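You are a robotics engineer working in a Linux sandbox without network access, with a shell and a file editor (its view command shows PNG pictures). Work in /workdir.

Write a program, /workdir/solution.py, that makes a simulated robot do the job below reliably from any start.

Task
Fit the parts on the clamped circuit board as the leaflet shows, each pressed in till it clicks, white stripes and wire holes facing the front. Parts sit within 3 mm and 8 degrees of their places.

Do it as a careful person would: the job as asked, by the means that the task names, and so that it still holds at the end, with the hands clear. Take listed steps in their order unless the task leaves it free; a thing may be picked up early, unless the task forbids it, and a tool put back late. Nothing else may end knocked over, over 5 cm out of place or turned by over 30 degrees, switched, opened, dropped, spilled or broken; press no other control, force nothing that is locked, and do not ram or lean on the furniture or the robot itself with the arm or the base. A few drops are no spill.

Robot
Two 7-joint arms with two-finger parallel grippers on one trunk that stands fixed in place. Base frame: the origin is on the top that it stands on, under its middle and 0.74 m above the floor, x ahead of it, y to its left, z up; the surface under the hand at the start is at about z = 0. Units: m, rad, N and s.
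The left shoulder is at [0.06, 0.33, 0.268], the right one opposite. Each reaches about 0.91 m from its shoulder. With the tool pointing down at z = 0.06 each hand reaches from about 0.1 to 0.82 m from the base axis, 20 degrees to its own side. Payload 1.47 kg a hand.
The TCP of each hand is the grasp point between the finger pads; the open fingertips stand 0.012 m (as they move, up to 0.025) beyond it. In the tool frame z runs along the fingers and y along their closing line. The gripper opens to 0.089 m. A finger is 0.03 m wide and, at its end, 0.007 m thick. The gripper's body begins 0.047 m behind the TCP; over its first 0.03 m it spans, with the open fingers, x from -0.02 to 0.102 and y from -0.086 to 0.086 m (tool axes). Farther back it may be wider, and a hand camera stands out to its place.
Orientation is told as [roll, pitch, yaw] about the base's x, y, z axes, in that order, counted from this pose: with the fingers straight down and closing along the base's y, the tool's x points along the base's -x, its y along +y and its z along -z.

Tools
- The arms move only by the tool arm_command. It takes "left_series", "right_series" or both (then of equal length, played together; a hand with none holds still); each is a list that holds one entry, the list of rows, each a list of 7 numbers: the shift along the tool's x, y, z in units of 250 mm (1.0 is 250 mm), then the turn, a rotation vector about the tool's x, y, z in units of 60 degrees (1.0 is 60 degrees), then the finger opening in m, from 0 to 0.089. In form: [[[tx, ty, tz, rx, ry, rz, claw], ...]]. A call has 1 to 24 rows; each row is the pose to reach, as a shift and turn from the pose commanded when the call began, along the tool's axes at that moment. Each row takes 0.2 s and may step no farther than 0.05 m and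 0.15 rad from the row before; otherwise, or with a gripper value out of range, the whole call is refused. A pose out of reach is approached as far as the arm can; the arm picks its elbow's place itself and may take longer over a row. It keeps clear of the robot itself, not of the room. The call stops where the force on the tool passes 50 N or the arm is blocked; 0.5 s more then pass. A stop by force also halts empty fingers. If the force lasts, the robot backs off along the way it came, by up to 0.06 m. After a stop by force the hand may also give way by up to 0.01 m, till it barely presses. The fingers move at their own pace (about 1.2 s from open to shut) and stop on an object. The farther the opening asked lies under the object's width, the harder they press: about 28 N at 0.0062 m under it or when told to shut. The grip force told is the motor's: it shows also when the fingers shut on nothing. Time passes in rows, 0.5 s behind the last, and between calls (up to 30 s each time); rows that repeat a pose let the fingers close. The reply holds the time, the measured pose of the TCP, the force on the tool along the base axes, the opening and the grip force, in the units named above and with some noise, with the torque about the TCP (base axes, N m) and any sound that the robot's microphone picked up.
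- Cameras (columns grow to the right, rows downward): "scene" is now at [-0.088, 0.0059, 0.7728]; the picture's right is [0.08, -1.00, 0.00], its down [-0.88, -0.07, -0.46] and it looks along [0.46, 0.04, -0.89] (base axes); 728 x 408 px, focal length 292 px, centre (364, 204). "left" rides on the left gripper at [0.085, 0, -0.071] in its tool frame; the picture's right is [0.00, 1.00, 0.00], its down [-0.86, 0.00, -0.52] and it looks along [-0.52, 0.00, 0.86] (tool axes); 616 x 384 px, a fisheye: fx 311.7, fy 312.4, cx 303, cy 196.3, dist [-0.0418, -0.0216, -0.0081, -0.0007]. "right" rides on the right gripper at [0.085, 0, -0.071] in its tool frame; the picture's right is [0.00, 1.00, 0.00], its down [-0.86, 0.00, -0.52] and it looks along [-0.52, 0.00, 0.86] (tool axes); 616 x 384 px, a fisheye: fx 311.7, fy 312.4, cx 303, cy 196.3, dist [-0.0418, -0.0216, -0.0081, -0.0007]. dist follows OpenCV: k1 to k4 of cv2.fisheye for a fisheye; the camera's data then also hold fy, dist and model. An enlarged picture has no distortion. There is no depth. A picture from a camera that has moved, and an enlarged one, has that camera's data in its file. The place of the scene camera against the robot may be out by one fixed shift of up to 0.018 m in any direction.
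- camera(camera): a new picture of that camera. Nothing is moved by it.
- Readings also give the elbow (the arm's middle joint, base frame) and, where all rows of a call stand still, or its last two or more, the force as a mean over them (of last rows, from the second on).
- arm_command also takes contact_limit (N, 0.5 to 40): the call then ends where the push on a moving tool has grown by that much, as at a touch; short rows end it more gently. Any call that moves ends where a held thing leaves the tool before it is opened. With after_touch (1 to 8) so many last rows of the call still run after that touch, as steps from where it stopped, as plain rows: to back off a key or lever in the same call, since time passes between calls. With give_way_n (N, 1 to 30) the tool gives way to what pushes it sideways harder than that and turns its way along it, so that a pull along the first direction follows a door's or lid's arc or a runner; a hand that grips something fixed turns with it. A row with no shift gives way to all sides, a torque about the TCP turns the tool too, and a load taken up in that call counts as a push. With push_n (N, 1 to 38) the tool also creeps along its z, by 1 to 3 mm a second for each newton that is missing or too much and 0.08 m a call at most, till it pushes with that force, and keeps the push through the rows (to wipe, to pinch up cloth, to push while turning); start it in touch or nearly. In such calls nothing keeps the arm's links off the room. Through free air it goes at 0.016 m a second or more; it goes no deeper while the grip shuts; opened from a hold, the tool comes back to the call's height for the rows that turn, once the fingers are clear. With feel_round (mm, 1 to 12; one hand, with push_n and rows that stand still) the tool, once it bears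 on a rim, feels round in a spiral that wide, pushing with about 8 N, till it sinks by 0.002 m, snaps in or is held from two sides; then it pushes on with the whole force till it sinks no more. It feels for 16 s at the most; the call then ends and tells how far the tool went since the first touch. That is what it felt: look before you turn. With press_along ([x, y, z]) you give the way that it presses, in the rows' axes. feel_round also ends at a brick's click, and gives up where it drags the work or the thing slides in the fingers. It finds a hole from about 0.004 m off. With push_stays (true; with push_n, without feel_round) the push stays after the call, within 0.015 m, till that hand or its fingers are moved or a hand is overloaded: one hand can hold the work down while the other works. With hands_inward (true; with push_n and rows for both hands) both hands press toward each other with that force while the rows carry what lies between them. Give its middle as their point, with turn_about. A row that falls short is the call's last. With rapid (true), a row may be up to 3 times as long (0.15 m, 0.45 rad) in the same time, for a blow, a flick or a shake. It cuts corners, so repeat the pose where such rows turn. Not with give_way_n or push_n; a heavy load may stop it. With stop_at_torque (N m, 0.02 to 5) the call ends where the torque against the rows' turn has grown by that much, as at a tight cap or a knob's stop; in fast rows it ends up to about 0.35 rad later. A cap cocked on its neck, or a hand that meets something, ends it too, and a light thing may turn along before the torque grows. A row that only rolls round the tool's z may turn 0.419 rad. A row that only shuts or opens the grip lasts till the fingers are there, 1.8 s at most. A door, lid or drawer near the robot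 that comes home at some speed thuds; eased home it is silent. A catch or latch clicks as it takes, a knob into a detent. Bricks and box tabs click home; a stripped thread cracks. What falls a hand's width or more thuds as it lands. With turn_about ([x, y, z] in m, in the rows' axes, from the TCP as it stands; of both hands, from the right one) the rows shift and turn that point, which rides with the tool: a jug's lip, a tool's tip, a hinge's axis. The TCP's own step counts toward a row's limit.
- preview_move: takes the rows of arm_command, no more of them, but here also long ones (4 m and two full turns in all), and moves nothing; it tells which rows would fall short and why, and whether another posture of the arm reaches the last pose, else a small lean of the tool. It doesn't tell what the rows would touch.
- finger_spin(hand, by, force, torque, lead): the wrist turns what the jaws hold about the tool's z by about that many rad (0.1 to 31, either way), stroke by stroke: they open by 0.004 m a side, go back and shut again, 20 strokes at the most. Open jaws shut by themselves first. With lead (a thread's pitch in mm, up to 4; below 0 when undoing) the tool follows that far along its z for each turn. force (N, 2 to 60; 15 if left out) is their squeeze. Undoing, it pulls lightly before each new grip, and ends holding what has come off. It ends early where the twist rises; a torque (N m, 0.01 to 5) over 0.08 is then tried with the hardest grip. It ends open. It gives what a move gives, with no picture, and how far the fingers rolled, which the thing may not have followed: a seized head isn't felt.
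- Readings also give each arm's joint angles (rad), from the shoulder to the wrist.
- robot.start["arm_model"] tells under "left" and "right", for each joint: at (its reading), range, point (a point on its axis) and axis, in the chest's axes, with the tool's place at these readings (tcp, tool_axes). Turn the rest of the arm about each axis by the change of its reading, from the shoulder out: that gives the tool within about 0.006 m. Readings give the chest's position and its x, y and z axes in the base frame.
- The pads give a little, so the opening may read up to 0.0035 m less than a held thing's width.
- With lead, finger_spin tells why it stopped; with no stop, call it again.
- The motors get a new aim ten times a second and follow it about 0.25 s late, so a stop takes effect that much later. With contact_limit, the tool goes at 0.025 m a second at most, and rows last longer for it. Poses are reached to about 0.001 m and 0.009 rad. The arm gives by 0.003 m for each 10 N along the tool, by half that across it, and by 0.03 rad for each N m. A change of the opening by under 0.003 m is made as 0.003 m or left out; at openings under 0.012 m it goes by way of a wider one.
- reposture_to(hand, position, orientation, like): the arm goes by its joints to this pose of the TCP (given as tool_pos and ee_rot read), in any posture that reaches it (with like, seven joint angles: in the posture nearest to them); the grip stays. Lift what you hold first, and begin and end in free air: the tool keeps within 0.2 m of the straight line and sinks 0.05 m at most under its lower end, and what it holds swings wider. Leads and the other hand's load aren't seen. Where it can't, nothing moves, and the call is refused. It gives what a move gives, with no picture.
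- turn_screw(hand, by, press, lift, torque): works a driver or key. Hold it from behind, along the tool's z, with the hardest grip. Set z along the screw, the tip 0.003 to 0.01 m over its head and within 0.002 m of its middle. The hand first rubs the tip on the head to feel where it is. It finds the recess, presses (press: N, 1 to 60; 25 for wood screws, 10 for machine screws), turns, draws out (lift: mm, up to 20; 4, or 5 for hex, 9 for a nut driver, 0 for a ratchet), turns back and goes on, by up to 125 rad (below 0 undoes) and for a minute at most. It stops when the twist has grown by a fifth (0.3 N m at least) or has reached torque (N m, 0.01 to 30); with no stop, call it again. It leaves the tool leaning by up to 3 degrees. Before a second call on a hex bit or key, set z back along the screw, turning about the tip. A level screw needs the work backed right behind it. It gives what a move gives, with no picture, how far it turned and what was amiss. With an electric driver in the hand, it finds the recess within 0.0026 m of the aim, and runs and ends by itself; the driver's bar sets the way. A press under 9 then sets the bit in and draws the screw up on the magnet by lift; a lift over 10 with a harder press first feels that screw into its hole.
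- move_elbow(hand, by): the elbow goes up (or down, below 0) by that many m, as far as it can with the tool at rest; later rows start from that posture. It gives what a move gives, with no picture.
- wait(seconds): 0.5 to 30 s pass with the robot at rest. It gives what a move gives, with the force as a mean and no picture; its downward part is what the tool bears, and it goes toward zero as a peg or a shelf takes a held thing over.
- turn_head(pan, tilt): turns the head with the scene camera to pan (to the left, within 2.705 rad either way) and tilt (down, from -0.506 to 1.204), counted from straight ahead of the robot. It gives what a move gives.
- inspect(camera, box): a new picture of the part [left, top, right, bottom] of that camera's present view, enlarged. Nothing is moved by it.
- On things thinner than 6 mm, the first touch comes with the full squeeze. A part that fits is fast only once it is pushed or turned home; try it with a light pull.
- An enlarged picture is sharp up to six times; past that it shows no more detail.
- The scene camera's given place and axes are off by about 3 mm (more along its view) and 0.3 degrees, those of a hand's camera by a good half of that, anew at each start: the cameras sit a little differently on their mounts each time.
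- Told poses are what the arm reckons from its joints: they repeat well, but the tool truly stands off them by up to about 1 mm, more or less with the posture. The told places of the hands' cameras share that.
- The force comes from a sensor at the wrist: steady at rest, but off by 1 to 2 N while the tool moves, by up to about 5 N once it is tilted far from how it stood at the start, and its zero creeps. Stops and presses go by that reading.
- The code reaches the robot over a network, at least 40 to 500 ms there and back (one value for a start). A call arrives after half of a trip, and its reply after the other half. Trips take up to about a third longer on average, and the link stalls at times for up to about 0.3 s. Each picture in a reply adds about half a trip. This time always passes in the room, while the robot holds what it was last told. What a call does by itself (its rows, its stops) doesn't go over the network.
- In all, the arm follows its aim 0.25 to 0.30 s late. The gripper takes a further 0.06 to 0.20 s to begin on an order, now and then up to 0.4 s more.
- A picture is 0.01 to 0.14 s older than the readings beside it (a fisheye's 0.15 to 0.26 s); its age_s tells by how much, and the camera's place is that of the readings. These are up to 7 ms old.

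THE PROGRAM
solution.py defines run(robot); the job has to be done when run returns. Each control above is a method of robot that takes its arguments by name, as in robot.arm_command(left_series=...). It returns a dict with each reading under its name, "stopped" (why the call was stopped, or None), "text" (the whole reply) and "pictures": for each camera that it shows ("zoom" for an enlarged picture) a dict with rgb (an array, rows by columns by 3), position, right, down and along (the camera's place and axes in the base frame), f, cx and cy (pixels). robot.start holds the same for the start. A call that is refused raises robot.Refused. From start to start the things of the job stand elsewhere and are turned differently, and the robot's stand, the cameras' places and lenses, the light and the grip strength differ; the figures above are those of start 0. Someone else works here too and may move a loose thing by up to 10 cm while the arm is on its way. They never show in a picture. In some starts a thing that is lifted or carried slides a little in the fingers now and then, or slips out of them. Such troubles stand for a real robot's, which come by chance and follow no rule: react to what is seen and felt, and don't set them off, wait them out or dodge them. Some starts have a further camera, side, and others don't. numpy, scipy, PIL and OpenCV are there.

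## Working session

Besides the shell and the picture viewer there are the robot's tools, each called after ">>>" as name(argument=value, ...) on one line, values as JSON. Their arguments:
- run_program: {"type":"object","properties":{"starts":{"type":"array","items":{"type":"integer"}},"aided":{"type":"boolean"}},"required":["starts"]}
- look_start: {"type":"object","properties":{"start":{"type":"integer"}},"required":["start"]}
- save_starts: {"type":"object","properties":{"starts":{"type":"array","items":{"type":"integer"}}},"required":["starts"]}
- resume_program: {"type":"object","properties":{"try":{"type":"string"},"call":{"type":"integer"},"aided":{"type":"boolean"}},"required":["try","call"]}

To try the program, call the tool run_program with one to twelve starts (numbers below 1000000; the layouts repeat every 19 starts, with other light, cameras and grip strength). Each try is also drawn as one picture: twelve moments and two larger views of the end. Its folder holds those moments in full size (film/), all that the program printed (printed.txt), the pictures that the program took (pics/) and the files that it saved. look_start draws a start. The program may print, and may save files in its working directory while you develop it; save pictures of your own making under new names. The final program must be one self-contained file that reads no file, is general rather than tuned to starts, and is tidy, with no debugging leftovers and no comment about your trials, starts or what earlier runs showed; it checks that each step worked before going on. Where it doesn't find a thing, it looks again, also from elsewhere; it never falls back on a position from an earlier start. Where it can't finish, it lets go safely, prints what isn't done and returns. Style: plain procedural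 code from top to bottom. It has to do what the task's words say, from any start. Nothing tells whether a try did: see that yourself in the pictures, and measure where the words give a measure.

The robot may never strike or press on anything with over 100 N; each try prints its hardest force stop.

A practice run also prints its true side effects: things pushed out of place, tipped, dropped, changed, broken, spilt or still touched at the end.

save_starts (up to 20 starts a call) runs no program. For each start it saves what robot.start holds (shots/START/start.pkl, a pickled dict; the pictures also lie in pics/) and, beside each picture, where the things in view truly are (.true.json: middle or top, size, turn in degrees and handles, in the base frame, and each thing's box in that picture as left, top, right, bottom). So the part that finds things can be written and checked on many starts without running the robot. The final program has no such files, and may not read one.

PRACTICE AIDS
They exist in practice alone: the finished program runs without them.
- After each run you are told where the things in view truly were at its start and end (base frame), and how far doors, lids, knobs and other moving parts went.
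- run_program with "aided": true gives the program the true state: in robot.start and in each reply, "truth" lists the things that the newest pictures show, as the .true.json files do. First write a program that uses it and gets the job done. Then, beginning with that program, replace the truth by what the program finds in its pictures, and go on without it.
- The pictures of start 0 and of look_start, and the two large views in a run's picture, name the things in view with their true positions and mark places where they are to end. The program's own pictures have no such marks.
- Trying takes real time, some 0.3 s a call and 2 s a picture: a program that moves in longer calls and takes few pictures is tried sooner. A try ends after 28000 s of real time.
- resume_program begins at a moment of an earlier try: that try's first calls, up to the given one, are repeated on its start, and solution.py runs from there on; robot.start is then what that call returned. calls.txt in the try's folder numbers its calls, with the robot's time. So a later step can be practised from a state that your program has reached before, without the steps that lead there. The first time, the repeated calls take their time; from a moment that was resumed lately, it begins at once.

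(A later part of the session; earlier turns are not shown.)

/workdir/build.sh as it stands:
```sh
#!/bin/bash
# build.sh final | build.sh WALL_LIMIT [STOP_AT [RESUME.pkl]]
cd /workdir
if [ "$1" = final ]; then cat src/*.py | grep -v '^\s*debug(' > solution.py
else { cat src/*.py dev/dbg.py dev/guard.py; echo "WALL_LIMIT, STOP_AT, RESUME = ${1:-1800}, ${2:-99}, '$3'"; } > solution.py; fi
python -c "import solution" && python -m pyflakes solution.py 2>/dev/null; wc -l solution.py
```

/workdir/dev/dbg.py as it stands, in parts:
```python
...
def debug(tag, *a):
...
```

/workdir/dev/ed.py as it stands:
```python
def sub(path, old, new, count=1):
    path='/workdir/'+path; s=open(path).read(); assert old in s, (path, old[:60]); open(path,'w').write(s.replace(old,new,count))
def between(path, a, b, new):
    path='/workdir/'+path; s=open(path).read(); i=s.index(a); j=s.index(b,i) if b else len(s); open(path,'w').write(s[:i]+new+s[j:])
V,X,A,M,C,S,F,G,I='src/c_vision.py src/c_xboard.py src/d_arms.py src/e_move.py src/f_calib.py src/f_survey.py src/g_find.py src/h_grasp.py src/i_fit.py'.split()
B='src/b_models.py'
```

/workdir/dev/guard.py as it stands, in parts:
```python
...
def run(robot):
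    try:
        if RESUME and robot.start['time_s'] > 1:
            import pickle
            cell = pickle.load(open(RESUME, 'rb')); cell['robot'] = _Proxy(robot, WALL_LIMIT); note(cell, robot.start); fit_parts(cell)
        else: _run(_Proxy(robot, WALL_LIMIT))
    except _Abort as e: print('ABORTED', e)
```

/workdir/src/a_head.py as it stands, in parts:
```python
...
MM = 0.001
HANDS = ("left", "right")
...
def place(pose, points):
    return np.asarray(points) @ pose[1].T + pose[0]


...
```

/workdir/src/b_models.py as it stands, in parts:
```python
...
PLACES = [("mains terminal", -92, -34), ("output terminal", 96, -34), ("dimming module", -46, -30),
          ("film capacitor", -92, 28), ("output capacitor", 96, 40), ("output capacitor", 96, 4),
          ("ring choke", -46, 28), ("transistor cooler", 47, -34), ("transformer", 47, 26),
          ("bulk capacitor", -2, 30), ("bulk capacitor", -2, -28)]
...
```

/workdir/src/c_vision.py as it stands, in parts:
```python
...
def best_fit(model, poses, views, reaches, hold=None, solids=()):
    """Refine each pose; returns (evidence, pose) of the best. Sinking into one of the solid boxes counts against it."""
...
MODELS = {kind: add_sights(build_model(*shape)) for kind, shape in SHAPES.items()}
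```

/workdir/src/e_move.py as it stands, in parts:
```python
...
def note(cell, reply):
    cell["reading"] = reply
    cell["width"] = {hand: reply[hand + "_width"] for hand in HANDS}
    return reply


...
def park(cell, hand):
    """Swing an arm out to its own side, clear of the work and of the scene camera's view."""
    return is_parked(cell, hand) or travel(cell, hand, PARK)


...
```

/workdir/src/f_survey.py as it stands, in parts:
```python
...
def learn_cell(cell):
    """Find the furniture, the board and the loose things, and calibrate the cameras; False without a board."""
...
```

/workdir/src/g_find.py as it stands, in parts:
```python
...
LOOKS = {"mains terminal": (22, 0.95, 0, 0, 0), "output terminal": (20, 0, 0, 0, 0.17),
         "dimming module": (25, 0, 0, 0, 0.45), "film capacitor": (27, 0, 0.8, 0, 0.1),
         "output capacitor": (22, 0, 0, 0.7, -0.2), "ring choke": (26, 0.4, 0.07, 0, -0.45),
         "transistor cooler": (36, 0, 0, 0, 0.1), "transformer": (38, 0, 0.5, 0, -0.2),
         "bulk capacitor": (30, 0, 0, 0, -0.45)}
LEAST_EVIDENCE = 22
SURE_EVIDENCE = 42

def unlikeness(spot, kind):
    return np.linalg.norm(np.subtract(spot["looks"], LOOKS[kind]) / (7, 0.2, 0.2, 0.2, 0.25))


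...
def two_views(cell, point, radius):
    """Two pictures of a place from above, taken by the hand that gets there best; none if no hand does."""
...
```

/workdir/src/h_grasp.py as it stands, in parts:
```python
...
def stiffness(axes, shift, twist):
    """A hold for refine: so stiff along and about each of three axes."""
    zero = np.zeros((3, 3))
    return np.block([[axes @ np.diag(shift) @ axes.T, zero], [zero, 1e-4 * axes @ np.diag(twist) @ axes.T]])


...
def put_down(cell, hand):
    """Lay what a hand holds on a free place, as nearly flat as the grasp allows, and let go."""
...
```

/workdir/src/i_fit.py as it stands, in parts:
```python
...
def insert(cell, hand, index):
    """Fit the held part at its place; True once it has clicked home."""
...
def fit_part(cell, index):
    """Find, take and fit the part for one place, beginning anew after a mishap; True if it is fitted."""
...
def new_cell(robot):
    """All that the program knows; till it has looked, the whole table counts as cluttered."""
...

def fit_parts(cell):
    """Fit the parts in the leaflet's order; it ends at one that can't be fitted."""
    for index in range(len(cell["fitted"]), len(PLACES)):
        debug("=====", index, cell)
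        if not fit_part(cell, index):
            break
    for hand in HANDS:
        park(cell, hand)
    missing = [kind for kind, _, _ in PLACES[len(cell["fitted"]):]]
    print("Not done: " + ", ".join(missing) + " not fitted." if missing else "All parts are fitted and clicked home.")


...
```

View /workdir/pics/m.png

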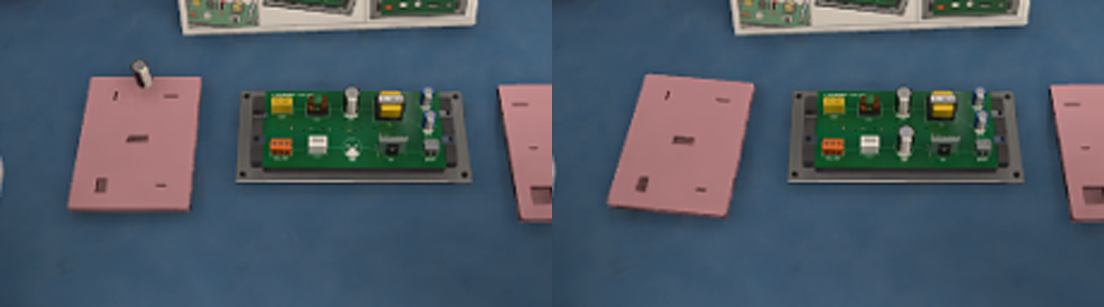

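```bash
cd /workdir && cat src/c_vision.py src/c_xboard.py
```

```text
# ---------------------------------------------------------------- fitting shapes to pictures

def project(view, points):
    local = (np.asarray(points) - view["at"]) @ view["axes"]
    return view["centre"] + view["f"] * local[..., :2] / local[..., 2:]


def in_picture(view, pixels, margin=3):
    return ((pixels > margin) & (pixels < np.array(view["rgb"].shape[1::-1]) - margin)).all(-1)


def on_plane(view, pixels, height):
    """Where the rays through pixels meet a level plane."""
    slopes = (np.asarray(pixels, float) - view["centre"]) / view["f"]
    rays = np.concatenate([slopes, np.ones_like(slopes[..., :1])], -1) @ view["axes"].T
    return view["at"] + rays * (height - view["at"][2]) / np.minimum(rays[..., 2:], -1e-3)


def sample(image, pixels):
    """Interpolated values of an image at a two-dimensional array of pixel places."""
    return cv2.remap(image, pixels.astype(np.float32), None, cv2.INTER_LINEAR, borderMode=cv2.BORDER_REPLICATE)


def shades(view, blur):
    """The picture on a logarithmic scale, blurred by so many pixels."""
    key = "shades", round(blur, 1)
    if key not in view:
        view[key] = cv2.GaussianBlur(np.log(view["rgb"].astype(np.float32) + 20), (0, 0), key[1])
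    return view[key]


def find_edges(view, pose, edges, reach):
    """For edge samples: their places, the planes they move across, the offsets (m) to the
    picture's edges within a reach, and the strengths (0 to 1) of those."""
    points, along = place(pose, edges[0]), edges[1] @ pose[1].T
    across = unit(np.cross(along, points - view["at"]))
    pixels = project(view, points)
    normal = project(view, points + across * MM) - pixels
    per_mm = np.linalg.norm(normal, axis=1)
    normal /= per_mm[:, None]
    blur = max(0.8, round(reach / MM * np.median(per_mm) / 5))
    count = int(np.ceil(1.5 * reach / MM * np.median(per_mm) / blur)) + 2
    steps = np.arange(-count, count + 1) * blur
    line = pixels[:, None] + steps[:, None] * normal[:, None]
    aside = 1.5 * blur * normal[:, None, ::-1] * (1, -1)
    image = shades(view, blur)
    one, other = sample(image, line + aside), sample(image, line - aside)
    rise = np.linalg.norm((one + other)[:, 2:] - (one + other)[:, :-2], axis=2) / 2
    skew = np.linalg.norm(one - other, axis=2)[:, 1:-1] / 1.5
    clean = np.maximum(rise - 1.5 * skew, 0)
    strength = clean ** 2 / (clean ** 2 + (0.09 + 0.25 * rise) ** 2)
    before, peak, after = rise[:, :-2], rise[:, 1:-1], rise[:, 2:]
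    offset = steps[2:-2] + blur * 0.5 * (after - before) / np.maximum(2 * peak - before - after, 1e-6)
    offset = offset / per_mm[:, None] * MM
    merit = strength[:, 1:-1] * ((peak > before) & (peak >= after)) * np.exp(-(offset / reach) ** 2)
    best = np.arange(len(points)), merit.argmax(1)
    return points, across, np.where(merit[best] > 0, offset[best], 0), merit[best] * in_picture(view, pixels)


def refine(model, pose, views, reaches, hold=None):
    """Move a pose till the model's edges lie on those in the views.

    hold is a 6 x 6 stiffness (shift, then turn about the model's middle) that ties it to where it began.
    """
    start = pose
    for reach in reaches:
        sights = [visible_edges(model, place(invert(pose), view["at"])) for view in views]
        for _ in range(3):
            middle = place(pose, model["middle"])
            normal, pull = np.diag([0.02] * 3 + [2e-5] * 3), np.zeros(6)
            for view, edges in zip(views, sights):
                points, across, offset, strength = find_edges(view, pose, edges, reach * MM)
                rows = np.hstack([across, np.cross(points - middle, across)])
                weighted = rows.T * strength * edges[2]
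                normal, pull = normal + weighted @ rows, pull + weighted @ offset
            if hold is not None:
                back = np.concatenate([place(start, model["middle"]) - middle, turn_between(pose[1], start[1])])
                normal, pull = normal + hold, pull + hold @ back
            step = np.linalg.solve(normal, pull)
            pose = middle + step[:3] + turn(step[3:]) @ (pose[0] - middle), turn(step[3:]) @ pose[1]
    return pose


# ---------------------------------------------------------------- colours

def tones(rgb):
    """Blueness, greenness and brightness of each pixel, on a logarithmic scale."""
    red, green, blue = np.moveaxis(np.log(rgb.astype(np.float32) + 12), -1, 0)
    return np.stack([blue - red, green - (red + blue) / 2, (red + green + blue) / 3], -1)


def mat_tone(rgb, known=None):
    """The tone of the blue mat in a picture: the cluster nearest to a known tone, else the bluest one."""
    values = tones(cv2.resize(rgb, None, fx=0.125, fy=0.125, interpolation=cv2.INTER_AREA)).reshape(-1, 3)
    if known is None:
        values = values[values[:, 1] < 0.25]
        known = np.median(values[values[:, 0] > np.percentile(values[:, 0], 75)], 0)
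    for _ in range(2):
        near = np.hypot(values[:, 0] - known[0], 1.5 * (values[:, 1] - known[1])) < 0.12
        if near.mean() > 0.1:
            known = np.median(values[near], 0)
    return known


def ramp(values, zero, one):
    return np.clip((values - zero) / (one - zero), 0, 1)


def colours(view):
    """How much (0 to 1) each pixel looks like each colour, judged against the mat's tone."""
    blue, green, light = np.moveaxis(tones(view["rgb"]) - view["mat"].astype(np.float32), -1, 0)
    warm, lemon = ramp(blue, -0.75, -0.95), ramp(green + 0.21 + 0.22 * blue, -0.04, 0.04)
    plain = (1 - warm) * ramp(blue, -0.12, -0.3) * ramp(green, -0.16, -0.1) * ramp(green, 0.14, 0.06)
    return {"orange": warm * (1 - lemon), "yellow": warm * lemon, "plain": plain, "light": light,
            "blue": ramp(blue, 0.05, 0.25) * ramp(green, -0.03, -0.09),
            "green": (1 - warm) * ramp(green, 0.08, 0.2),
            "red": warm * ramp(green, -0.3, -0.6), "brown": warm * ramp(green, -0.15, -0.05),
            "pink": ramp(green, -0.1, -0.15) * ramp(blue, -0.4, -0.5) * ramp(blue, -1.0, -0.88),
            "rosy": ramp(green, -0.07, -0.13) * ramp(blue, -0.1, -0.25) * ramp(blue, -1.5, -1.2),
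            "mat": ramp(np.abs(blue), 0.25, 0.12) * ramp(np.abs(green), 0.1, 0.05)}


def paint_evidence(view):
    """For each of the PAINTS, the evidence per mm2 that each pixel gives for it."""
    seen = colours(view)
    plain, light = seen["plain"], seen["light"]
    dark = ramp(light, -0.4, -0.8)
    ink = ramp(cv2.dilate(light, np.ones((7, 7), np.uint8)) - light, 0.1, 0.4)
    match = {"orange": seen["orange"], "yellow": seen["yellow"], "blue": seen["blue"],
             "coil": np.maximum(seen["orange"] + 0.7 * seen["green"], 0.7 * dark),
             "black": np.maximum(0.9 * plain * ramp(light, 0.35, -0.1), 0.75 * dark),
             "grey": 0.9 * plain * ramp(light, 0.9, 0.5) * (1 - 0.3 * dark),
             "white": 0.95 * plain * (0.5 + 0.5 * ramp(light, -0.5, 0.5)),
             "metal": np.maximum(0.85 * plain * ramp(light, -0.5, 0.1), 0.3)}
    layers = {paint: 0.11 * (value - 0.65) for paint, value in match.items()}
    layers.update(pin=0.5 * (plain * ramp(light, -0.6, 0) - 0.4), hole=0.15 * (2 * plain * ramp(light, 0, -0.5) - 1),
                  ink=ink - 0.25, blank=-0.8 * ink, any=0 * ink)
    return np.array([layers[paint] for paint in PAINTS])


# ---------------------------------------------------------------- searching for a part's pose

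PITCH, SPAN, WINDOW, SLANTS = 1.25, 22, 11, 8


def spread_axes(count, rolls):
    """Directions spread evenly over the sphere, and the rotations that look along them."""
    height, around = np.linspace(-1, 1, 2 * count + 1)[1::2], np.arange(count) * np.pi * (3 - 5 ** 0.5)
    directions = np.stack([np.sqrt(1 - height ** 2) * np.cos(around), np.sqrt(1 - height ** 2) * np.sin(around), height], 1)
    return directions, np.array([turn(UP * roll) @ axes_from(UP, direction).T for direction in directions
                                 for roll in np.arange(rolls) * 2 * np.pi / rolls])


DIRECTIONS, ATTITUDES = spread_axes(200, 28)


def add_sights(model):
    """Store for each of the DIRECTIONS a fixed number of the samples that are seen from there."""
    sights = []
    for direction in DIRECTIONS:
        eye = model["middle"] + 0.19 * direction
        sight = []
        for samples, count in ((visible_edges(model, eye), 80), (visible_faces(model, eye), 40)):
            total = np.cumsum(samples[2])
            chosen = np.searchsorted(total, (np.arange(count) + 0.5) / count * total[-1])
            sight += [samples[0][chosen] - model["middle"], samples[1][chosen], total[-1] / count]
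        sights.append(sight)
    model["sights"] = [np.array(column) for column in zip(*sights)]
    return model


def crop(view, point, pitch, half):
    """The view that a camera in the same place would have, aimed at a point, at so many mm a pixel."""
    axes = axes_from(view["axes"][:, 0], point - view["at"])
    focal = np.linalg.norm(point - view["at"]) / MM / pitch
    x, y = np.meshgrid(np.arange(-half, half + 1), np.arange(-half, half + 1))
    pixels = project(view, view["at"] + np.stack([x, y, focal + 0 * x], -1) @ axes.T)
    source = cv2.GaussianBlur(view["rgb"], (0, 0), max(0.3, 0.4 * view["f"] / focal))
    return {"rgb": sample(source, pixels), "inside": in_picture(view, pixels), "at": view["at"], "axes": axes,
            "f": focal, "centre": np.array([half, half]), "mat": view["mat"]}


def evidence_table(view, point):
    """For each kind of sample and each place round a point, its evidence at all shifts of the search window."""
    half = SPAN + WINDOW
    fine, coarse = crop(view, point, PITCH / 3, 3 * half + 1), crop(view, point, PITCH, half)
    slope_y, slope_x = np.gradient(shades(fine, 0.8), axis=(0, 1))
    layers = []
    for angle in np.arange(SLANTS) * np.pi / SLANTS:
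        rise = 2 * np.linalg.norm(np.cos(angle) * slope_y - np.sin(angle) * slope_x, axis=2)
        skew = 2 * np.linalg.norm(np.cos(angle) * slope_x + np.sin(angle) * slope_y, axis=2)
        clean = np.maximum(rise - 1.5 * skew, 0)
        strength = cv2.GaussianBlur((clean ** 2 / (clean ** 2 + (0.09 + 0.25 * rise) ** 2)).astype(np.float32), (0, 0), 0.7)
        layers.append(cv2.GaussianBlur(cv2.dilate(strength, np.ones((3, 3), np.uint8)), (0, 0), 1.2)[1::3, 1::3])
    layers = np.array(layers)
    paints = [cv2.blur(layer, (3, 3))[1::3, 1::3] for layer in paint_evidence(fine)]
    layers = np.concatenate([layers - 0.7 * layers.mean(0) - 0.12, paints]) * coarse["inside"]
    windows = np.lib.stride_tricks.sliding_window_view(layers.astype(np.float32), (2 * WINDOW + 1,) * 2, (1, 2))
    return coarse, windows.reshape(-1, (2 * WINDOW + 1) ** 2)


def shift_scores(model, attitudes, point, view, table):
    """The evidence for each attitude of a model at each shift of the search window."""
    nearest = ((unit(view["at"] - point) @ attitudes) @ DIRECTIONS.T).argmax(1)
    spots, along, length, patches, paints, area = (column[nearest] for column in model["sights"])
    pixels = project(view, point + np.concatenate([spots, patches], 1) @ attitudes.transpose(0, 2, 1))
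    along = along @ attitudes.transpose(0, 2, 1) @ view["axes"]
    slants = np.round(np.arctan2(along[..., 1], along[..., 0]) / np.pi * SLANTS).astype(int) % SLANTS
    x, y = np.moveaxis(np.clip(np.round(pixels - WINDOW).astype(int), 0, 2 * SPAN), -1, 0)
    rows = (np.hstack([slants, SLANTS + paints]) * (2 * SPAN + 1) + y) * (2 * SPAN + 1) + x
    weights = np.hstack([length[:, None] + 0 * slants, area[:, None] + 0 * paints]).astype(np.float32)
    firsts = np.arange(len(rows) + 1) * rows.shape[1]
    return csr_matrix((weights.ravel(), rows.ravel(), firsts), (len(rows), len(table))) @ table


def rough_poses(model, point, tables, solids, count):
    """The likeliest distinct poses of a model that rests on or against the solid boxes, near a point."""
    maps = [np.vstack([shift_scores(model, some, point, *table) for some in np.split(ATTITUDES, 8)]) for table in tables]
    likely = np.argsort(-sum(scores.max(1) for scores in maps))[:500]
    attitudes, steps = ATTITUDES[likely], np.arange(-WINDOW, WINDOW + 1) * PITCH
    spots = point + np.array(list(itertools.product(steps, steps, np.arange(-7, 21, 1.5)))) * MM
    spots = spots[box_distance(spots, solids) > 0.002]
    if len(spots) < 500:
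        return []
    shifts = [np.round(project(view, spots) - SPAN).astype(int) for view, _ in tables]
    seen = np.all([((shift >= 0) & (shift <= 2 * WINDOW)).all(1) for shift in shifts], 0)
    scores = sum(scores[likely][:, shift[seen] @ (1, 2 * WINDOW + 1)] for scores, shift in zip(maps, shifts))
    spots = spots[seen]
    lowest = ((model["corners"] - model["middle"]) @ attitudes[:, 2].T).min(0)
    gap = np.add(lowest[:, None] / MM, spots[:, 2] / MM, dtype=np.float32)
    floor = float(point[2] / MM - 12)
    scores -= 0.4 * np.maximum(gap - floor, 0) + np.float32(1e3) * ((gap < -4) | (gap > floor + 30))
    where, best = scores.argmax(1), scores.max(1)
    poses = []
    for _ in range(count):
        k = best.argmax()
        poses.append((spots[where[k]] - attitudes[k] @ model["middle"], attitudes[k]))
        best[(attitudes * attitudes[k]).sum((1, 2)) > 1 + 2 * np.cos(0.45)] -= 1e3
    return poses


def evidence(model, pose, views):
    """How well a pose explains the edges and the colours, as a mean over the views."""
    total = 0.0
    for view in views:
        eye = place(invert(pose), view["at"])
        edges = visible_edges(model, eye)
        points, _, _, strength = find_edges(view, pose, edges, 0.45 * MM)
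        weight = edges[2] * in_picture(view, project(view, points))
        points, paints, areas = visible_faces(model, eye)
        if "paints" not in view:
            view["paints"] = crop(view, place(pose, model["middle"]), 0.4, 150)
            view["paints"]["layers"] = paint_evidence(view["paints"]) * view["paints"]["inside"]
        x, y = np.clip(np.round(project(view["paints"], place(pose, points))).astype(int), 0, 300).T
        total += (strength - 0.25) @ weight + view["paints"]["layers"][paints, y, x] @ areas
    return total / len(views)


def look_alikes(model, pose):
    """The poses in which a part has nearly the same outline."""
    middle = UP * model["top"] / 2
    if model["round"]:
        turns = [turn([flip, 0, 0]) @ turn(UP * roll) for flip in (0, np.pi) for roll in np.arange(10) * np.pi / 5]
    else:
        turns = [turn([0, tip, 0]) @ turn(UP * roll) for tip in np.arange(4) * np.pi / 2 for roll in (0, np.pi)]
    return [compose(pose, (middle - rotation @ middle, rotation)) for rotation in turns]


def best_fit(model, poses, views, reaches, hold=None, solids=()):
    """Refine each pose; returns (evidence, pose) of the best. Sinking into one of the solid boxes counts against it."""
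    fits = []
    for pose in poses:
        pose = refine(model, pose, views, reaches, hold)
        depths = -box_distance(place(pose, np.vstack([model["middle"], model["corners"]])), solids) / MM
        fits.append((evidence(model, pose, views) - 6 * max(0, depths.max() - 3.5) - 200 * (depths[0] > 0), pose))
    return max(fits, key=lambda fit: fit[0], default=(-np.inf, None))


def locate(kinds, views, point, solids):
    """The likeliest of some kinds of part near a point, as (evidence, pose, kind)."""
    for view in views:
        view.pop("paints", None)
    tables = [evidence_table(view, point) for view in views]
    fits = {kind: best_fit(MODELS[kind], rough_poses(MODELS[kind], point, tables, solids, 10), views, (2, 1.2, 0.6), None, solids)
            for kind in kinds}
    debug("fits", {k: round(max(v[0], -99)) for k, v in fits.items()})
    kind = max(fits, key=lambda name: fits[name][0])
    if fits[kind][0] < 0:
        return -np.inf, None, None
    return *best_fit(MODELS[kind], look_alikes(MODELS[kind], fits[kind][1]), views, (1.2, 0.6, 0.4), None, solids), kind


MODELS = {kind: add_sights(build_model(*shape)) for kind, shape in SHAPES.items()}


# ---------------------------------------------------------------- finding the board

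def flatten(view, pose, half, pitch):
    """The picture as it lies in a pose's x-y plane, within half sizes (mm), at so many mm a pixel."""
    x, y = np.meshgrid(np.arange(-half[0], half[0] + pitch / 2, pitch), np.arange(-half[1], half[1] + pitch / 2, pitch))
    pixels = project(view, place(pose, np.stack([x, y, 0 * x], -1) * MM))
    return sample(view["rgb"], pixels), in_picture(view, pixels)


def peak_near(scores, middle, reach):
    """Place (column, row; interpolated) and height of the highest score within a reach of a pixel."""
    low = np.round(middle).astype(int) - reach
    patch = scores[low[1]:low[1] + 2 * reach + 1, low[0]:low[0] + 2 * reach + 1]
    row, column = np.add(np.unravel_index(patch[1:-1, 1:-1].argmax(), (2 * reach - 1,) * 2), 1)
    before, after = patch[[row, row - 1], [column - 1, column]], patch[[row, row + 1], [column + 1, column]]
    fine = 0.5 * (after - before) / np.maximum(2 * patch[row, column] - before - after, 1e-6)
    return low + (column, row) + np.clip(fine, -1, 1), patch[row, column]


def find_rings(view, board, holes, reach, yaws=(0.0,)):
    """The holes whose solder rings show, and their pixels; the board may be off by a reach (mm)."""
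    pitch = 0.25 if reach < 10 else 0.5
    half = np.array([125, 65]) + reach
    flat, inside = flatten(view, board, half, pitch)
    grid = np.arange(-3.5, 3.6, pitch)
    radius = np.hypot(grid, grid[:, None])
    ring = (np.clip(2 * (radius - 1.2), 0, 1) * np.clip(2 * (3.05 - radius), 0, 1)).astype(np.float32)
    scores = cv2.matchTemplate(flat[..., 0].astype(np.float32), ring, cv2.TM_CCOEFF_NORMED)
    scores = np.pad(scores, len(grid) // 2) * cv2.erode(inside.astype(np.uint8), np.ones(ring.shape, np.uint8))
    broad, span = np.maximum(cv2.dilate(scores, np.ones((3, 3), np.uint8)), 0) ** 2, int(reach / pitch)
    best = -1, None
    for yaw in yaws:
        spots = np.round(((holes @ turn(UP * yaw).T)[:, :2] / MM + half) / pitch).astype(int)
        total = sum(broad[y - span:y + span + 1, x - span:x + span + 1] for x, y in spots)
        if total.max() > best[0]:
            best = total.max(), spots - span + np.unravel_index(total.argmax(), total.shape)[::-1]
    peaks = [peak_near(scores, spot, int(1.5 / pitch) + 1) for spot in best[1]]
    good = np.array([height > 0.65 for _, height in peaks])
    found = np.array([(*(spot * pitch - half), 0) for spot, _ in peaks]) * MM
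    return holes[good], project(view, place(board, found[good]))


def fit_board(view, board, holes, pixels, hold):
    """The level board pose that puts holes at their pixels; hold ties its x, y, z and yaw to the given pose."""
    def posed(change):
        return board[0] + change[:3] * MM, turn(UP * change[3] / 100) @ board[1]

    def misses(change):
        points = place(posed(change), holes)
        scale = np.linalg.norm(points - view["at"], axis=1, keepdims=True) / view["f"] / MM
        return np.concatenate([((project(view, points) - pixels) * scale).ravel(), change * hold])

    fit = least_squares(misses, np.zeros(4), loss="soft_l1", f_scale=0.15)
    return posed(fit.x), int((np.hypot(*fit.fun[:-4].reshape(-1, 2).T) < 0.5).sum())
```

```bash
cd /workdir && python - <<'EOF'
import sys; sys.path.insert(0,'dev')
from ed import *
between(I,'def fit_parts(cell):',None,'''def out_of_place(cell):
    """The kinds of the fitted parts that don't show at their places in a last look over the board."""
    gone = []
    for low, high in ((-92, -2), (47, 96)):
        parts = [part for part, (_, x, _) in zip(cell["fitted"], PLACES) if low <= x <= high]
        views = two_views(cell, place(cell["board"], np.array([(low + high) / 2, 0, 15]) * MM), 0.085) if parts else []
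        for part in parts if views else []:
            own = [{key: value for key, value in view.items() if key != "paints"} for view in views]
            score, pose = best_fit(MODELS[part["kind"]], [part["pose"]], own, (1.5, 0.8, 0.5), stiffness(np.eye(3), (3, 3, 3), (300, 300, 300)))
            debug("closing", part["kind"], round(score), (pose[0] - part["pose"][0]) / MM)
            if score < 0:
                gone.append(part["kind"])
    return gone


def fit_parts(cell):
    """Fit the parts in the leaflet's order, ending at one that can't be fitted; returns the kinds that are missing."""
    try:
        for index in range(len(cell["fitted"]), len(PLACES)):
            debug("=====", index, cell)
            if not fit_part(cell, index):
                break
    except cell["robot"].Refused as refusal:
        print("The robot refused a move:", refusal)
        for hand in HANDS:
            put_down(cell, hand)
    missing = out_of_place(cell) + [kind for kind, _, _ in PLACES[len(cell["fitted"]):]]
    for hand in HANDS:
        park(cell, hand)
    return missing


def run(robot):
    cell = new_cell(robot)
    if not learn_cell(cell):
        print("Not done: the circuit board was not found, so no part is fitted.")
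        return
    missing = fit_parts(cell)
    print("Not done: " + ", ".join(missing) + " not fitted." if missing else "All parts are fitted and clicked home.")
''')
sub(F,'''LEAST_EVIDENCE = 22
''','''UPRIGHT_LOOKS = {"bulk capacitor": (21, 0, 0, 0, 0.4), "output capacitor": (16, 0, 0, 0.3, 0.3)}
LEAST_EVIDENCE = 22
''')
sub(F,'''    return np.linalg.norm(np.subtract(spot["looks"], LOOKS[kind]) / (7, 0.2, 0.2, 0.2, 0.25))
''','''    looks = LOOKS[kind], UPRIGHT_LOOKS.get(kind, LOOKS[kind])
    return (np.linalg.norm(np.subtract(spot["looks"], looks) / (7, 0.2, 0.2, 0.2, 0.25), axis=1) + (0, 1.5)).min()
''')
sub('dev/guard.py',"note(cell, robot.start); fit_parts(cell)","note(cell, robot.start); print(fit_parts(cell))")
EOF
./build.sh 2400
```

```text
2002 solution.py
```

>>> run_program(starts=[42,43,47,49,38,39,40,41])

```text
start 42: the program ran to its end; ended at 1127 s after 652 calls; force stops 0; side effects: none; picture: runs/031_start42/film.png
truly, at the start (base frame, m): mains terminal middle [0.281, 0.133, 0.007], turned -177.0 degrees; film capacitor middle [0.284, 0.068, 0.006], turned 100.0 degrees; ring choke middle [0.198, 0.268, 0.009], turned 132.0 degrees; dimming module middle [0.118, -0.091, 0.008], turned 124.0 degrees; bulk capacitor middle [0.532, 0.426, 0.011], turned 139.0 degrees; bulk capacitor middle [0.13, 0.419, 0.011], turned 6.0 degrees; power transformer middle [0.226, 0.074, 0.017], turned 63.0 degrees; transistor cooler middle [0.208, 0.185, 0.008], turned -162.0 degrees; output capacitor middle [0.509, -0.239, 0.008], turned -41.0 degrees; output capacitor middle [0.249, -0.219, 0.008], turned 78.0 degrees; output terminal middle [0.491, -0.026, 0.007], turned 46.0 degrees; right kitting block middle [0.37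, -0.13, 0.006], turned -90.0 degrees; left kitting block middle [0.37, 0.43, 0.006], turned -90.0 degrees; leaflet middle [0.675, 0.153, 0.133], turned -95.0 degrees; board carton middle [0.71, -0.35, 0.06], turned -86.0 degrees
truly, at the end (base frame, m): mains terminal middle [0.346, 0.242, 0.03], turned -90.0 degrees; film capacitor middle [0.408, 0.242, 0.031], turned -90.0 degrees; ring choke middle [0.408, 0.196, 0.035], turned -90.0 degrees; dimming module middle [0.35, 0.196, 0.03], turned -90.0 degrees; bulk capacitor middle [0.352, 0.153, 0.039], turned -90.0 degrees; bulk capacitor middle [0.41, 0.153, 0.039], turned -90.0 degrees; power transformer middle [0.406, 0.103, 0.036], turned -90.0 degrees; transistor cooler middle [0.346, 0.103, 0.036], turned -90.0 degrees; output capacitor middle [0.384, 0.054, 0.034], turned -90.0 degrees; output capacitor middle [0.42, 0.055, 0.034], turned -90.0 degrees; output terminal middle [0.346, 0.054, 0.03], turned -90.0 degrees; left kitting block middle [0.37, 0.43, 0.006], turned -90.0 degrees
All parts are fitted and clicked home.

start 43: the program ran to its end; ended at 1064 s after 614 calls; force stops 0; side effects: none; picture: runs/031_start43/film.png
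truly, at the start (base frame, m): mains terminal middle [0.133, 0.23, 0.007], turned -90.0 degrees; film capacitor middle [0.052, -0.22, 0.006], turned -92.0 degrees; ring choke middle [0.362, 0.231, 0.013], turned 32.0 degrees; dimming module middle [0.239, -0.31, 0.008], turned 51.0 degrees; bulk capacitor middle [0.407, 0.313, 0.011], turned -170.0 degrees; bulk capacitor middle [0.135, 0.102, 0.011], turned -9.0 degrees; power transformer middle [0.317, -0.061, 0.019], turned 136.0 degrees; transistor cooler middle [0.413, 0.444, 0.008], turned -151.0 degrees; output capacitor middle [0.393, -0.248, 0.008], turned -109.0 degrees; output capacitor middle [0.41, 0.088, 0.008], turned -173.0 degrees; output terminal middle [0.371, 0.129, 0.007], turned -39.0 degrees; leaflet middle [0.557, 0.166, 0.133], turned -92.0 degrees; left kitting block middle [0.27, 0.38, 0.006], turned -90.0 degrees; emptied bin middle [0.605, 0.62, 0.038], turned -93.0 degrees; right kitting block middle [0.27, -0.18, 0.006], turned -90.0 degrees
truly, at the end (base frame, m): mains terminal middle [0.246, 0.192, 0.03], turned -90.0 degrees; film capacitor middle [0.308, 0.192, 0.031], turned 90.0 degrees; ring choke middle [0.308, 0.146, 0.035], turned -90.0 degrees; dimming module middle [0.25, 0.146, 0.03], turned -90.0 degrees; bulk capacitor middle [0.252, 0.104, 0.039], turned -90.0 degrees; bulk capacitor middle [0.31, 0.103, 0.039], turned -90.0 degrees; power transformer middle [0.306, 0.053, 0.036], turned -90.0 degrees; transistor cooler middle [0.246, 0.053, 0.036], turned -90.0 degrees; output capacitor middle [0.284, 0.004, 0.034], turned -90.0 degrees; output capacitor middle [0.32, 0.004, 0.034], turned -90.0 degrees; output terminal middle [0.246, 0.004, 0.03], turned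 -90.0 degrees; left kitting block middle [0.27, 0.38, 0.006], turned -90.0 degrees
All parts are fitted and clicked home.

start 47: the program ran to its end; ended at 1290 s after 757 calls; force stops 0; side effects: none; picture: runs/031_start47/film.png
truly, at the start (base frame, m): mains terminal middle [0.386, 0.36, 0.007], turned 147.0 degrees; film capacitor middle [0.264, -0.084, 0.006], turned 112.0 degrees; ring choke middle [0.453, 0.107, 0.013], turned 97.0 degrees; dimming module middle [0.486, -0.153, 0.008], turned 120.0 degrees; bulk capacitor middle [0.081, 0.227, 0.011], turned -2.0 degrees; bulk capacitor middle [0.464, -0.015, 0.016], turned -19.0 degrees; power transformer middle [0.566, -0.425, 0.017], turned -71.0 degrees; transistor cooler middle [0.568, 0.264, 0.008], turned -117.0 degrees; output capacitor middle [0.391, -0.417, 0.008], turned -176.0 degrees; output capacitor middle [0.5, -0.11, 0.008], turned -169.0 degrees; output terminal middle [0.528, -0.261, 0.007], turned -63.0 degrees; right kitting block middle [0.37, -0.33, 0.006], turned -90.0 degrees; left kitting block middle [0.37, 0.23, 0.006], turned -90.0 degrees; leaflet middle [0.638, 0.005, 0.133], turned -91.0 degrees
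truly, at the end (base frame, m): mains terminal middle [0.346, 0.042, 0.03], turned -90.0 degrees; film capacitor middle [0.408, 0.043, 0.031], turned -90.0 degrees; ring choke middle [0.408, -0.004, 0.035], turned -90.0 degrees; dimming module middle [0.35, -0.004, 0.03], turned -90.0 degrees; bulk capacitor middle [0.081, 0.227, 0.011], turned -2.0 degrees; bulk capacitor middle [0.464, -0.015, 0.016], turned -19.0 degrees; power transformer middle [0.406, -0.097, 0.036], turned -90.0 degrees; transistor cooler middle [0.346, -0.097, 0.036], turned -90.0 degrees; output capacitor middle [0.42, -0.146, 0.034], turned -90.0 degrees; output capacitor middle [0.384, -0.146, 0.034], turned -90.0 degrees; output terminal middle [0.346, -0.146, 0.03], turned -89.0 degrees
Not done: bulk capacitor, bulk capacitor not fitted.

start 49: the program ran to its end; ended at 1263 s after 798 calls; force stops 0; side effects: db rack1 was pushed out of place; picture: runs/031_start49/film.png
truly, at the start (base frame, m): mains terminal middle [0.134, 0.18, 0.007], turned -98.0 degrees; film capacitor middle [0.279, -0.37, 0.02], turned -43.0 degrees; ring choke middle [0.39, 0.0, 0.015], turned -4.0 degrees; dimming module middle [0.235, -0.078, 0.008], turned -35.0 degrees; bulk capacitor middle [0.461, 0.033, 0.011], turned -28.0 degrees; bulk capacitor middle [0.18, 0.075, 0.011], turned 138.0 degrees; power transformer middle [0.446, -0.588, 0.017], turned 72.0 degrees; transistor cooler middle [0.346, 0.013, 0.011], turned -73.0 degrees; output capacitor middle [0.399, -0.291, 0.016], turned 174.0 degrees; output capacitor middle [0.248, -0.31, 0.008], turned -118.0 degrees; output terminal middle [0.244, -0.187, 0.007], turned 24.0 degrees; leaflet middle [0.627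, -0.091, 0.133], turned -87.0 degrees; left kitting block middle [0.37, 0.13, 0.006], turned -90.0 degrees; right kitting block middle [0.382, -0.444, 0.006], turned -88.0 degrees
truly, at the end (base frame, m): mains terminal middle [0.346, -0.058, 0.03], turned -90.0 degrees; film capacitor middle [0.404, -0.061, 0.03], turned 100.0 degrees; ring choke middle [0.39, 0.0, 0.015], turned -4.0 degrees; dimming module middle [0.35, -0.104, 0.03], turned -90.0 degrees; bulk capacitor middle [0.461, 0.033, 0.011], turned -28.0 degrees; bulk capacitor middle [0.18, 0.075, 0.011], turned 138.0 degrees; power transformer middle [0.445, -0.609, 0.017], turned 131.0 degrees; transistor cooler middle [0.346, 0.013, 0.011], turned -73.0 degrees; output capacitor middle [0.399, -0.289, 0.016], turned 90.0 degrees; output capacitor middle [0.248, -0.31, 0.008], turned -118.0 degrees; output terminal middle [0.346, -0.246, 0.03], turned -90.0 degrees
Not done: film capacitor, output capacitor, output capacitor, ring choke, transistor cooler, transformer, bulk capacitor, bulk capacitor not fitted.

start 38: the program ran to its end; ended at 1435 s after 778 calls; force stops 0; side effects: none; picture: runs/031_start38/film.png
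truly, at the start (base frame, m): mains terminal middle [0.511, 0.346, 0.007], turned -59.0 degrees; film capacitor middle [0.534, -0.358, 0.006], turned -132.0 degrees; ring choke middle [0.269, 0.161, 0.009], turned -43.0 degrees; dimming module middle [0.147, -0.123, 0.008], turned 166.0 degrees; bulk capacitor middle [0.241, 0.293, 0.011], turned -129.0 degrees; bulk capacitor middle [0.29, 0.419, 0.011], turned 179.0 degrees; power transformer middle [0.5, -0.076, 0.017], turned -163.0 degrees; transistor cooler middle [0.433, 0.161, 0.012], turned 123.0 degrees; output capacitor middle [0.201, -0.2, 0.008], turned -144.0 degrees; output capacitor middle [0.25, -0.146, 0.008], turned 36.0 degrees; output terminal middle [0.498, -0.132, 0.007], turned -88.0 degrees; leaflet middle [0.656, -0.071, 0.133], turned -85.0 degrees; right kitting block middle [0.37, -0.28, 0.006], turned -90.0 degrees; left kitting block middle [0.37, 0.28, 0.006], turned -90.0 degrees
truly, at the end (base frame, m): mains terminal middle [0.346, 0.092, 0.03], turned -90.0 degrees; film capacitor middle [0.408, 0.092, 0.032], turned 90.0 degrees; ring choke middle [0.408, 0.046, 0.035], turned -90.0 degrees; dimming module middle [0.35, 0.046, 0.03], turned -90.0 degrees; bulk capacitor middle [0.41, 0.002, 0.039], turned -90.0 degrees; bulk capacitor middle [0.352, 0.002, 0.039], turned -90.0 degrees; power transformer middle [0.406, -0.047, 0.036], turned -90.0 degrees; transistor cooler middle [0.346, -0.047, 0.036], turned -90.0 degrees; output capacitor middle [0.384, -0.096, 0.034], turned -90.0 degrees; output capacitor middle [0.42, -0.096, 0.034], turned -90.0 degrees; output terminal middle [0.346, -0.096, 0.03], turned -89.0 degrees
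All parts are fitted and clicked home.

start 39: the program ran to its end; ended at 1112 s after 634 calls; force stops 0; side effects: none; picture: runs/031_start39/film.png
truly, at the start (base frame, m): mains terminal middle [0.182, 0.307, 0.007], turned 16.0 degrees; film capacitor middle [0.339, 0.004, 0.014], turned -171.0 degrees; ring choke middle [0.386, 0.326, 0.009], turned 165.0 degrees; dimming module middle [0.154, -0.021, 0.008], turned 43.0 degrees; bulk capacitor middle [0.272, 0.283, 0.011], turned -112.0 degrees; bulk capacitor middle [0.385, 0.585, 0.011], turned 99.0 degrees; power transformer middle [0.154, 0.133, 0.017], turned -39.0 degrees; transistor cooler middle [0.222, 0.174, 0.008], turned -33.0 degrees; output capacitor middle [0.269, 0.0, 0.008], turned 11.0 degrees; output capacitor middle [0.257, -0.159, 0.008], turned 86.0 degrees; output terminal middle [0.108, -0.163, 0.007], turned 63.0 degrees; left kitting block middle [0.37, 0.43, 0.006], turned -90.0 degrees; leaflet middle [0.613, 0.046, 0.133], turned -88.0 degrees; right kitting block middle [0.37, -0.13, 0.006], turned -90.0 degrees
truly, at the end (base frame, m): mains terminal middle [0.346, 0.242, 0.03], turned -90.0 degrees; film capacitor middle [0.408, 0.242, 0.032], turned 90.0 degrees; ring choke middle [0.408, 0.196, 0.035], turned -90.0 degrees; dimming module middle [0.35, 0.196, 0.03], turned -90.0 degrees; bulk capacitor middle [0.352, 0.153, 0.039], turned -90.0 degrees; bulk capacitor middle [0.41, 0.153, 0.039], turned -90.0 degrees; power transformer middle [0.406, 0.103, 0.036], turned -90.0 degrees; transistor cooler middle [0.346, 0.103, 0.036], turned -90.0 degrees; output capacitor middle [0.42, 0.054, 0.034], turned -90.0 degrees; output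 capacitor middle [0.384, 0.054, 0.034], turned -90.0 degrees; output terminal middle [0.346, 0.054, 0.03], turned -90.0 degrees; left kitting block middle [0.37, 0.43, 0.006], turned -90.0 degrees
All parts are fitted and clicked home.

start 40: the program ran to its end; ended at 1175 s after 622 calls; force stops 0; side effects: none; picture: runs/031_start40/film.png
truly, at the start (base frame, m): mains terminal middle [0.51, -0.059, 0.007], turned -55.0 degrees; film capacitor middle [0.507, -0.334, 0.006], turned -115.0 degrees; ring choke middle [0.13, 0.078, 0.009], turned -132.0 degrees; dimming module middle [0.138, -0.467, 0.008], turned -36.0 degrees; bulk capacitor middle [0.512, -0.13, 0.011], turned 99.0 degrees; bulk capacitor middle [0.379, 0.259, 0.011], turned -88.0 degrees; power transformer middle [0.628, -0.439, 0.017], turned -133.0 degrees; transistor cooler middle [0.489, 0.001, 0.008], turned 108.0 degrees; output capacitor middle [0.336, -0.523, 0.008], turned 145.0 degrees; output capacitor middle [0.212, -0.223, 0.008], turned 46.0 degrees; output terminal middle [0.267, -0.162, 0.007], turned 49.0 degrees; right kitting block middle [0.37, -0.43, 0.006], turned -90.0 degrees; left kitting block middle [0.37, 0.13, 0.006], turned -90.0 degrees; leaflet middle [0.674, -0.111, 0.133], turned -100.0 degrees; board carton middle [0.71, -0.65, 0.06], turned -86.0 degrees
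truly, at the end (base frame, m): mains terminal middle [0.346, -0.058, 0.03], turned -90.0 degrees; film capacitor middle [0.408, -0.058, 0.031], turned 90.0 degrees; ring choke middle [0.408, -0.104, 0.035], turned -90.0 degrees; dimming module middle [0.35, -0.104, 0.03], turned -90.0 degrees; bulk capacitor middle [0.41, -0.148, 0.039], turned -90.0 degrees; bulk capacitor middle [0.352, -0.147, 0.039], turned -90.0 degrees; power transformer middle [0.406, -0.197, 0.036], turned -90.0 degrees; transistor cooler middle [0.346, -0.197, 0.036], turned -90.0 degrees; output capacitor middle [0.42, -0.246, 0.034], turned -90.0 degrees; output capacitor middle [0.384, -0.245, 0.034], turned -90.0 degrees; output terminal middle [0.346, -0.246, 0.03], turned -90.0 degrees; right kitting block middle [0.37, -0.43, 0.006], turned -90.0 degrees
Not done: output capacitor not fitted.

start 41: the program ran to its end; ended at 391 s after 256 calls; force stops 0; side effects: none; picture: runs/031_start41/film.png
truly, at the start (base frame, m): mains terminal middle [0.162, 0.021, 0.007], turned 16.0 degrees; film capacitor middle [0.258, -0.473, 0.006], turned -115.0 degrees; ring choke middle [0.416, 0.283, 0.009], turned -41.0 degrees; dimming module middle [0.496, -0.363, 0.008], turned 7.0 degrees; bulk capacitor middle [0.119, -0.07, 0.011], turned 144.0 degrees; bulk capacitor middle [0.391, 0.085, 0.011], turned 2.0 degrees; power transformer middle [0.394, -0.204, 0.017], turned 34.0 degrees; transistor cooler middle [0.397, -0.072, 0.008], turned -86.0 degrees; output capacitor middle [0.156, -0.054, 0.008], turned -177.0 degrees; output capacitor middle [0.364, -0.153, 0.008], turned 130.0 degrees; output terminal middle [0.319, -0.459, 0.007], turned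 47.0 degrees; leaflet middle [0.548, 0.0, 0.133], turned -86.0 degrees; right kitting block middle [0.27, -0.33, 0.006], turned -90.0 degrees; left kitting block middle [0.27, 0.23, 0.006], turned -90.0 degrees; board carton middle [0.61, -0.55, 0.06], turned -86.0 degrees
truly, at the end (base frame, m): mains terminal middle [0.079, 0.001, 0.007], turned 35.0 degrees; film capacitor middle [0.258, -0.473, 0.006], turned -115.0 degrees; ring choke middle [0.416, 0.283, 0.009], turned -41.0 degrees; dimming module middle [0.496, -0.363, 0.008], turned 7.0 degrees; bulk capacitor middle [0.119, -0.07, 0.011], turned 144.0 degrees; bulk capacitor middle [0.391, 0.085, 0.011], turned 2.0 degrees; power transformer middle [0.394, -0.204, 0.017], turned 34.0 degrees; transistor cooler middle [0.397, -0.072, 0.008], turned -86.0 degrees; output capacitor middle [0.156, -0.054, 0.008], turned -177.0 degrees; output capacitor middle [0.364, -0.153, 0.008], turned 130.0 degrees; output terminal middle [0.319, -0.459, 0.007], turned 47.0 degrees; right kitting block middle [0.27, -0.33, 0.006], turned -90.0 degrees
Not done: mains terminal, output terminal, dimming module, film capacitor, output capacitor, output capacitor, ring choke, transistor cooler, transformer, bulk capacitor, bulk capacitor not fitted.
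```

```bash
cd /workdir; for s in 42 43 47 38 39 40; do echo "== $s"; ./lg 031_start$s | sed -n '/===== 3/,/===== 4/p' | grep "examine\|rolled\|in hand\|plan" | cut -c1-130; done; for s in 42 43 47 38 39 40; do echo "== $s"; grep closing runs/031_start$s/log.txt | awk '{printf "%s %s %s; ", $3,$4,$5} END {print ""}'; done
```

```text
== 42
164 examine d015 film capacitor [0.284 0.069 0.012] -> film capacitor 98 [0.283 0.068 0.006] tilt 91
164 plan film capacitor {'merit': (2.561), 'tips': ([0.283, 0.068, 0.002]), 'width': (0.026), 'opening': (0.040), 'role': 'anyhow'
185 examine d017 film capacitor [ 0.2 -0.02 0.012] -> film capacitor 91 [ 0.2 -0.02 0.005] tilt 91
185 plan film capacitor {'merit': (2.364), 'tips': ([ 0.185, -0.02 , 0.002]), 'width': (0.026), 'opening': (0.040), 'role': 'foot'
200 in hand d019 right 68.0 [-0.7 -0.1 -0.4] [ 0. -0.7 -0. ]
211 rolled 73 70
211 in hand d020 left 73.0 [-2.4 -0. 3.4] [-0. 1.2 0. ]
214 rolled 71 68
214 in hand d021 left 71.0 [ 0.3 -0. 0.1] [ 0. 0.9 -0. ]
== 43
250 examine d023 film capacitor [ 0.053 -0.219 0.012] -> film capacitor 91 [ 0.052 -0.22 0.006] tilt 90
250 plan film capacitor {'merit': (1.143), 'tips': ([ 0.049, -0.229, 0.008]), 'width': (0.020), 'opening': (0.034), 'role': 'anyho
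275 examine d025 film capacitor [0.26 0.52 0.012] -> film capacitor 52 [0.26 0.519 0.006] tilt 94
275 plan film capacitor {'merit': (1.977), 'tips': ([0.27 , 0.508, 0.006]), 'width': (0.026), 'opening': (0.040), 'role': 'foot', 
290 in hand d027 left 25.0 [-0.4 0. -0.5] [ 0. -0.7 -0. ]
303 rolled 27 33
303 in hand d028 right 27.0 [0.8 0.1 0.7] [-0. 1.5 0. ]
== 47
248 examine d022 film capacitor [ 0.265 -0.082 0.012] -> film capacitor 94 [ 0.263 -0.084 0.006] tilt 91
248 plan film capacitor {'merit': (2.247), 'tips': ([ 0.249, -0.09 , 0.002]), 'width': (0.026), 'opening': (0.040), 'role': 'foot'
266 in hand d024 left 64.0 [-0.3 -0.1 0. ] [ 0. -0.1 -0. ]
278 rolled 69 67
278 in hand d025 right 69.0 [-2.6 0.1 2.9] [ 0. 1.9 -0. ]
281 rolled 69 66
281 in hand d026 right 69.0 [ 0.2 -0. -0.1] [ 0. 0.2 -0. ]
== 38
158 examine d016 film capacitor [ 0.533 -0.358 0.012] -> film capacitor 85 [ 0.534 -0.358 0.005] tilt 88
158 plan film capacitor {'merit': (1.780), 'tips': ([ 0.545, -0.368, 0.005]), 'width': (0.026), 'opening': (0.040), 'role': 'foot'
173 in hand d018 right 78.0 [ 0. -0.1 0.4] [-0. 1.5 0. ]
185 rolled 64 68
185 in hand d019 left 64.0 [-3. 0.1 3. ] [ 0. 1.2 -0. ]
188 rolled 63 67
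188 in hand d020 left 63.0 [ 0. -0.1 0.1] [ 0. 0.9 -0. ]
== 39
238 examine d020 film capacitor [0.34 0.004 0.021] -> film capacitor 86 [0.34 0.004 0.014] tilt 90
238 plan film capacitor {'merit': (1.909), 'tips': ([ 0.342, -0.011, 0.013]), 'width': (0.026), 'opening': (0.040), 'role': 'foot'
252 in hand d022 left 71.0 [0.9 0. 1.6] [-0. 3.8 0. ]
264 rolled 63 65
264 in hand d023 right 63.0 [-2.4 -0. 3.4] [ 0. 2.1 -0. ]
267 rolled 61 64
267 in hand d024 right 61.0 [ 0.1 -0. 0.1] [ 0. 0.3 -0. ]
== 40
228 examine d021 film capacitor [ 0.505 -0.331 0.012] -> film capacitor 83 [ 0.507 -0.334 0.006] tilt 90
228 plan film capacitor {'merit': (2.166), 'tips': ([ 0.52 , -0.34 , 0.002]), 'width': (0.026), 'opening': (0.040), 'role': 'foot'
245 in hand d023 right 73.0 [0.7 0.2 1.4] [ 0. 2.4 -0. ]
257 rolled 49 55
257 in hand d024 left 49.0 [ 1.1 -0.3 1.4] [-0. -1.6 -0. ]
== 42
mains terminal 45; dimming module 45; film capacitor 55; ring choke 41; bulk capacitor 1; bulk capacitor 48; output terminal 21; output capacitor 21; output capacitor 29; transistor cooler 39; transformer 103 [0.452; 
== 43
mains terminal 41; dimming module 27; film capacitor 38; ring choke 27; bulk capacitor 27; bulk capacitor 13; output terminal 19; output capacitor 21; output capacitor 11; transistor cooler 5; transformer 81 [-1.293; 
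== 47
mains terminal 55; dimming module 49; film capacitor 47; ring choke 35; output terminal 25; output capacitor 35; output capacitor 26; transistor cooler 31; transformer 118 [-0.393; 
== 38
mains terminal 38; dimming module 42; film capacitor 40; ring choke 41; bulk capacitor 45; bulk capacitor 41; output terminal 20; output capacitor 34; output capacitor 24; transistor cooler 29; transformer 120 [0.256; 
== 39
mains terminal 57; dimming module 49; film capacitor 47; ring choke 28; bulk capacitor 13; bulk capacitor 56; output terminal 19; output capacitor 28; output capacitor 26; transistor cooler 33; transformer 129 [; 
== 40
mains terminal 69; dimming module 48; film capacitor 50; ring choke 32; bulk capacitor 45; bulk capacitor 53; output terminal 32; output capacitor 29; output capacitor -1; transistor cooler 40; transformer 156 [-0.692; 
```

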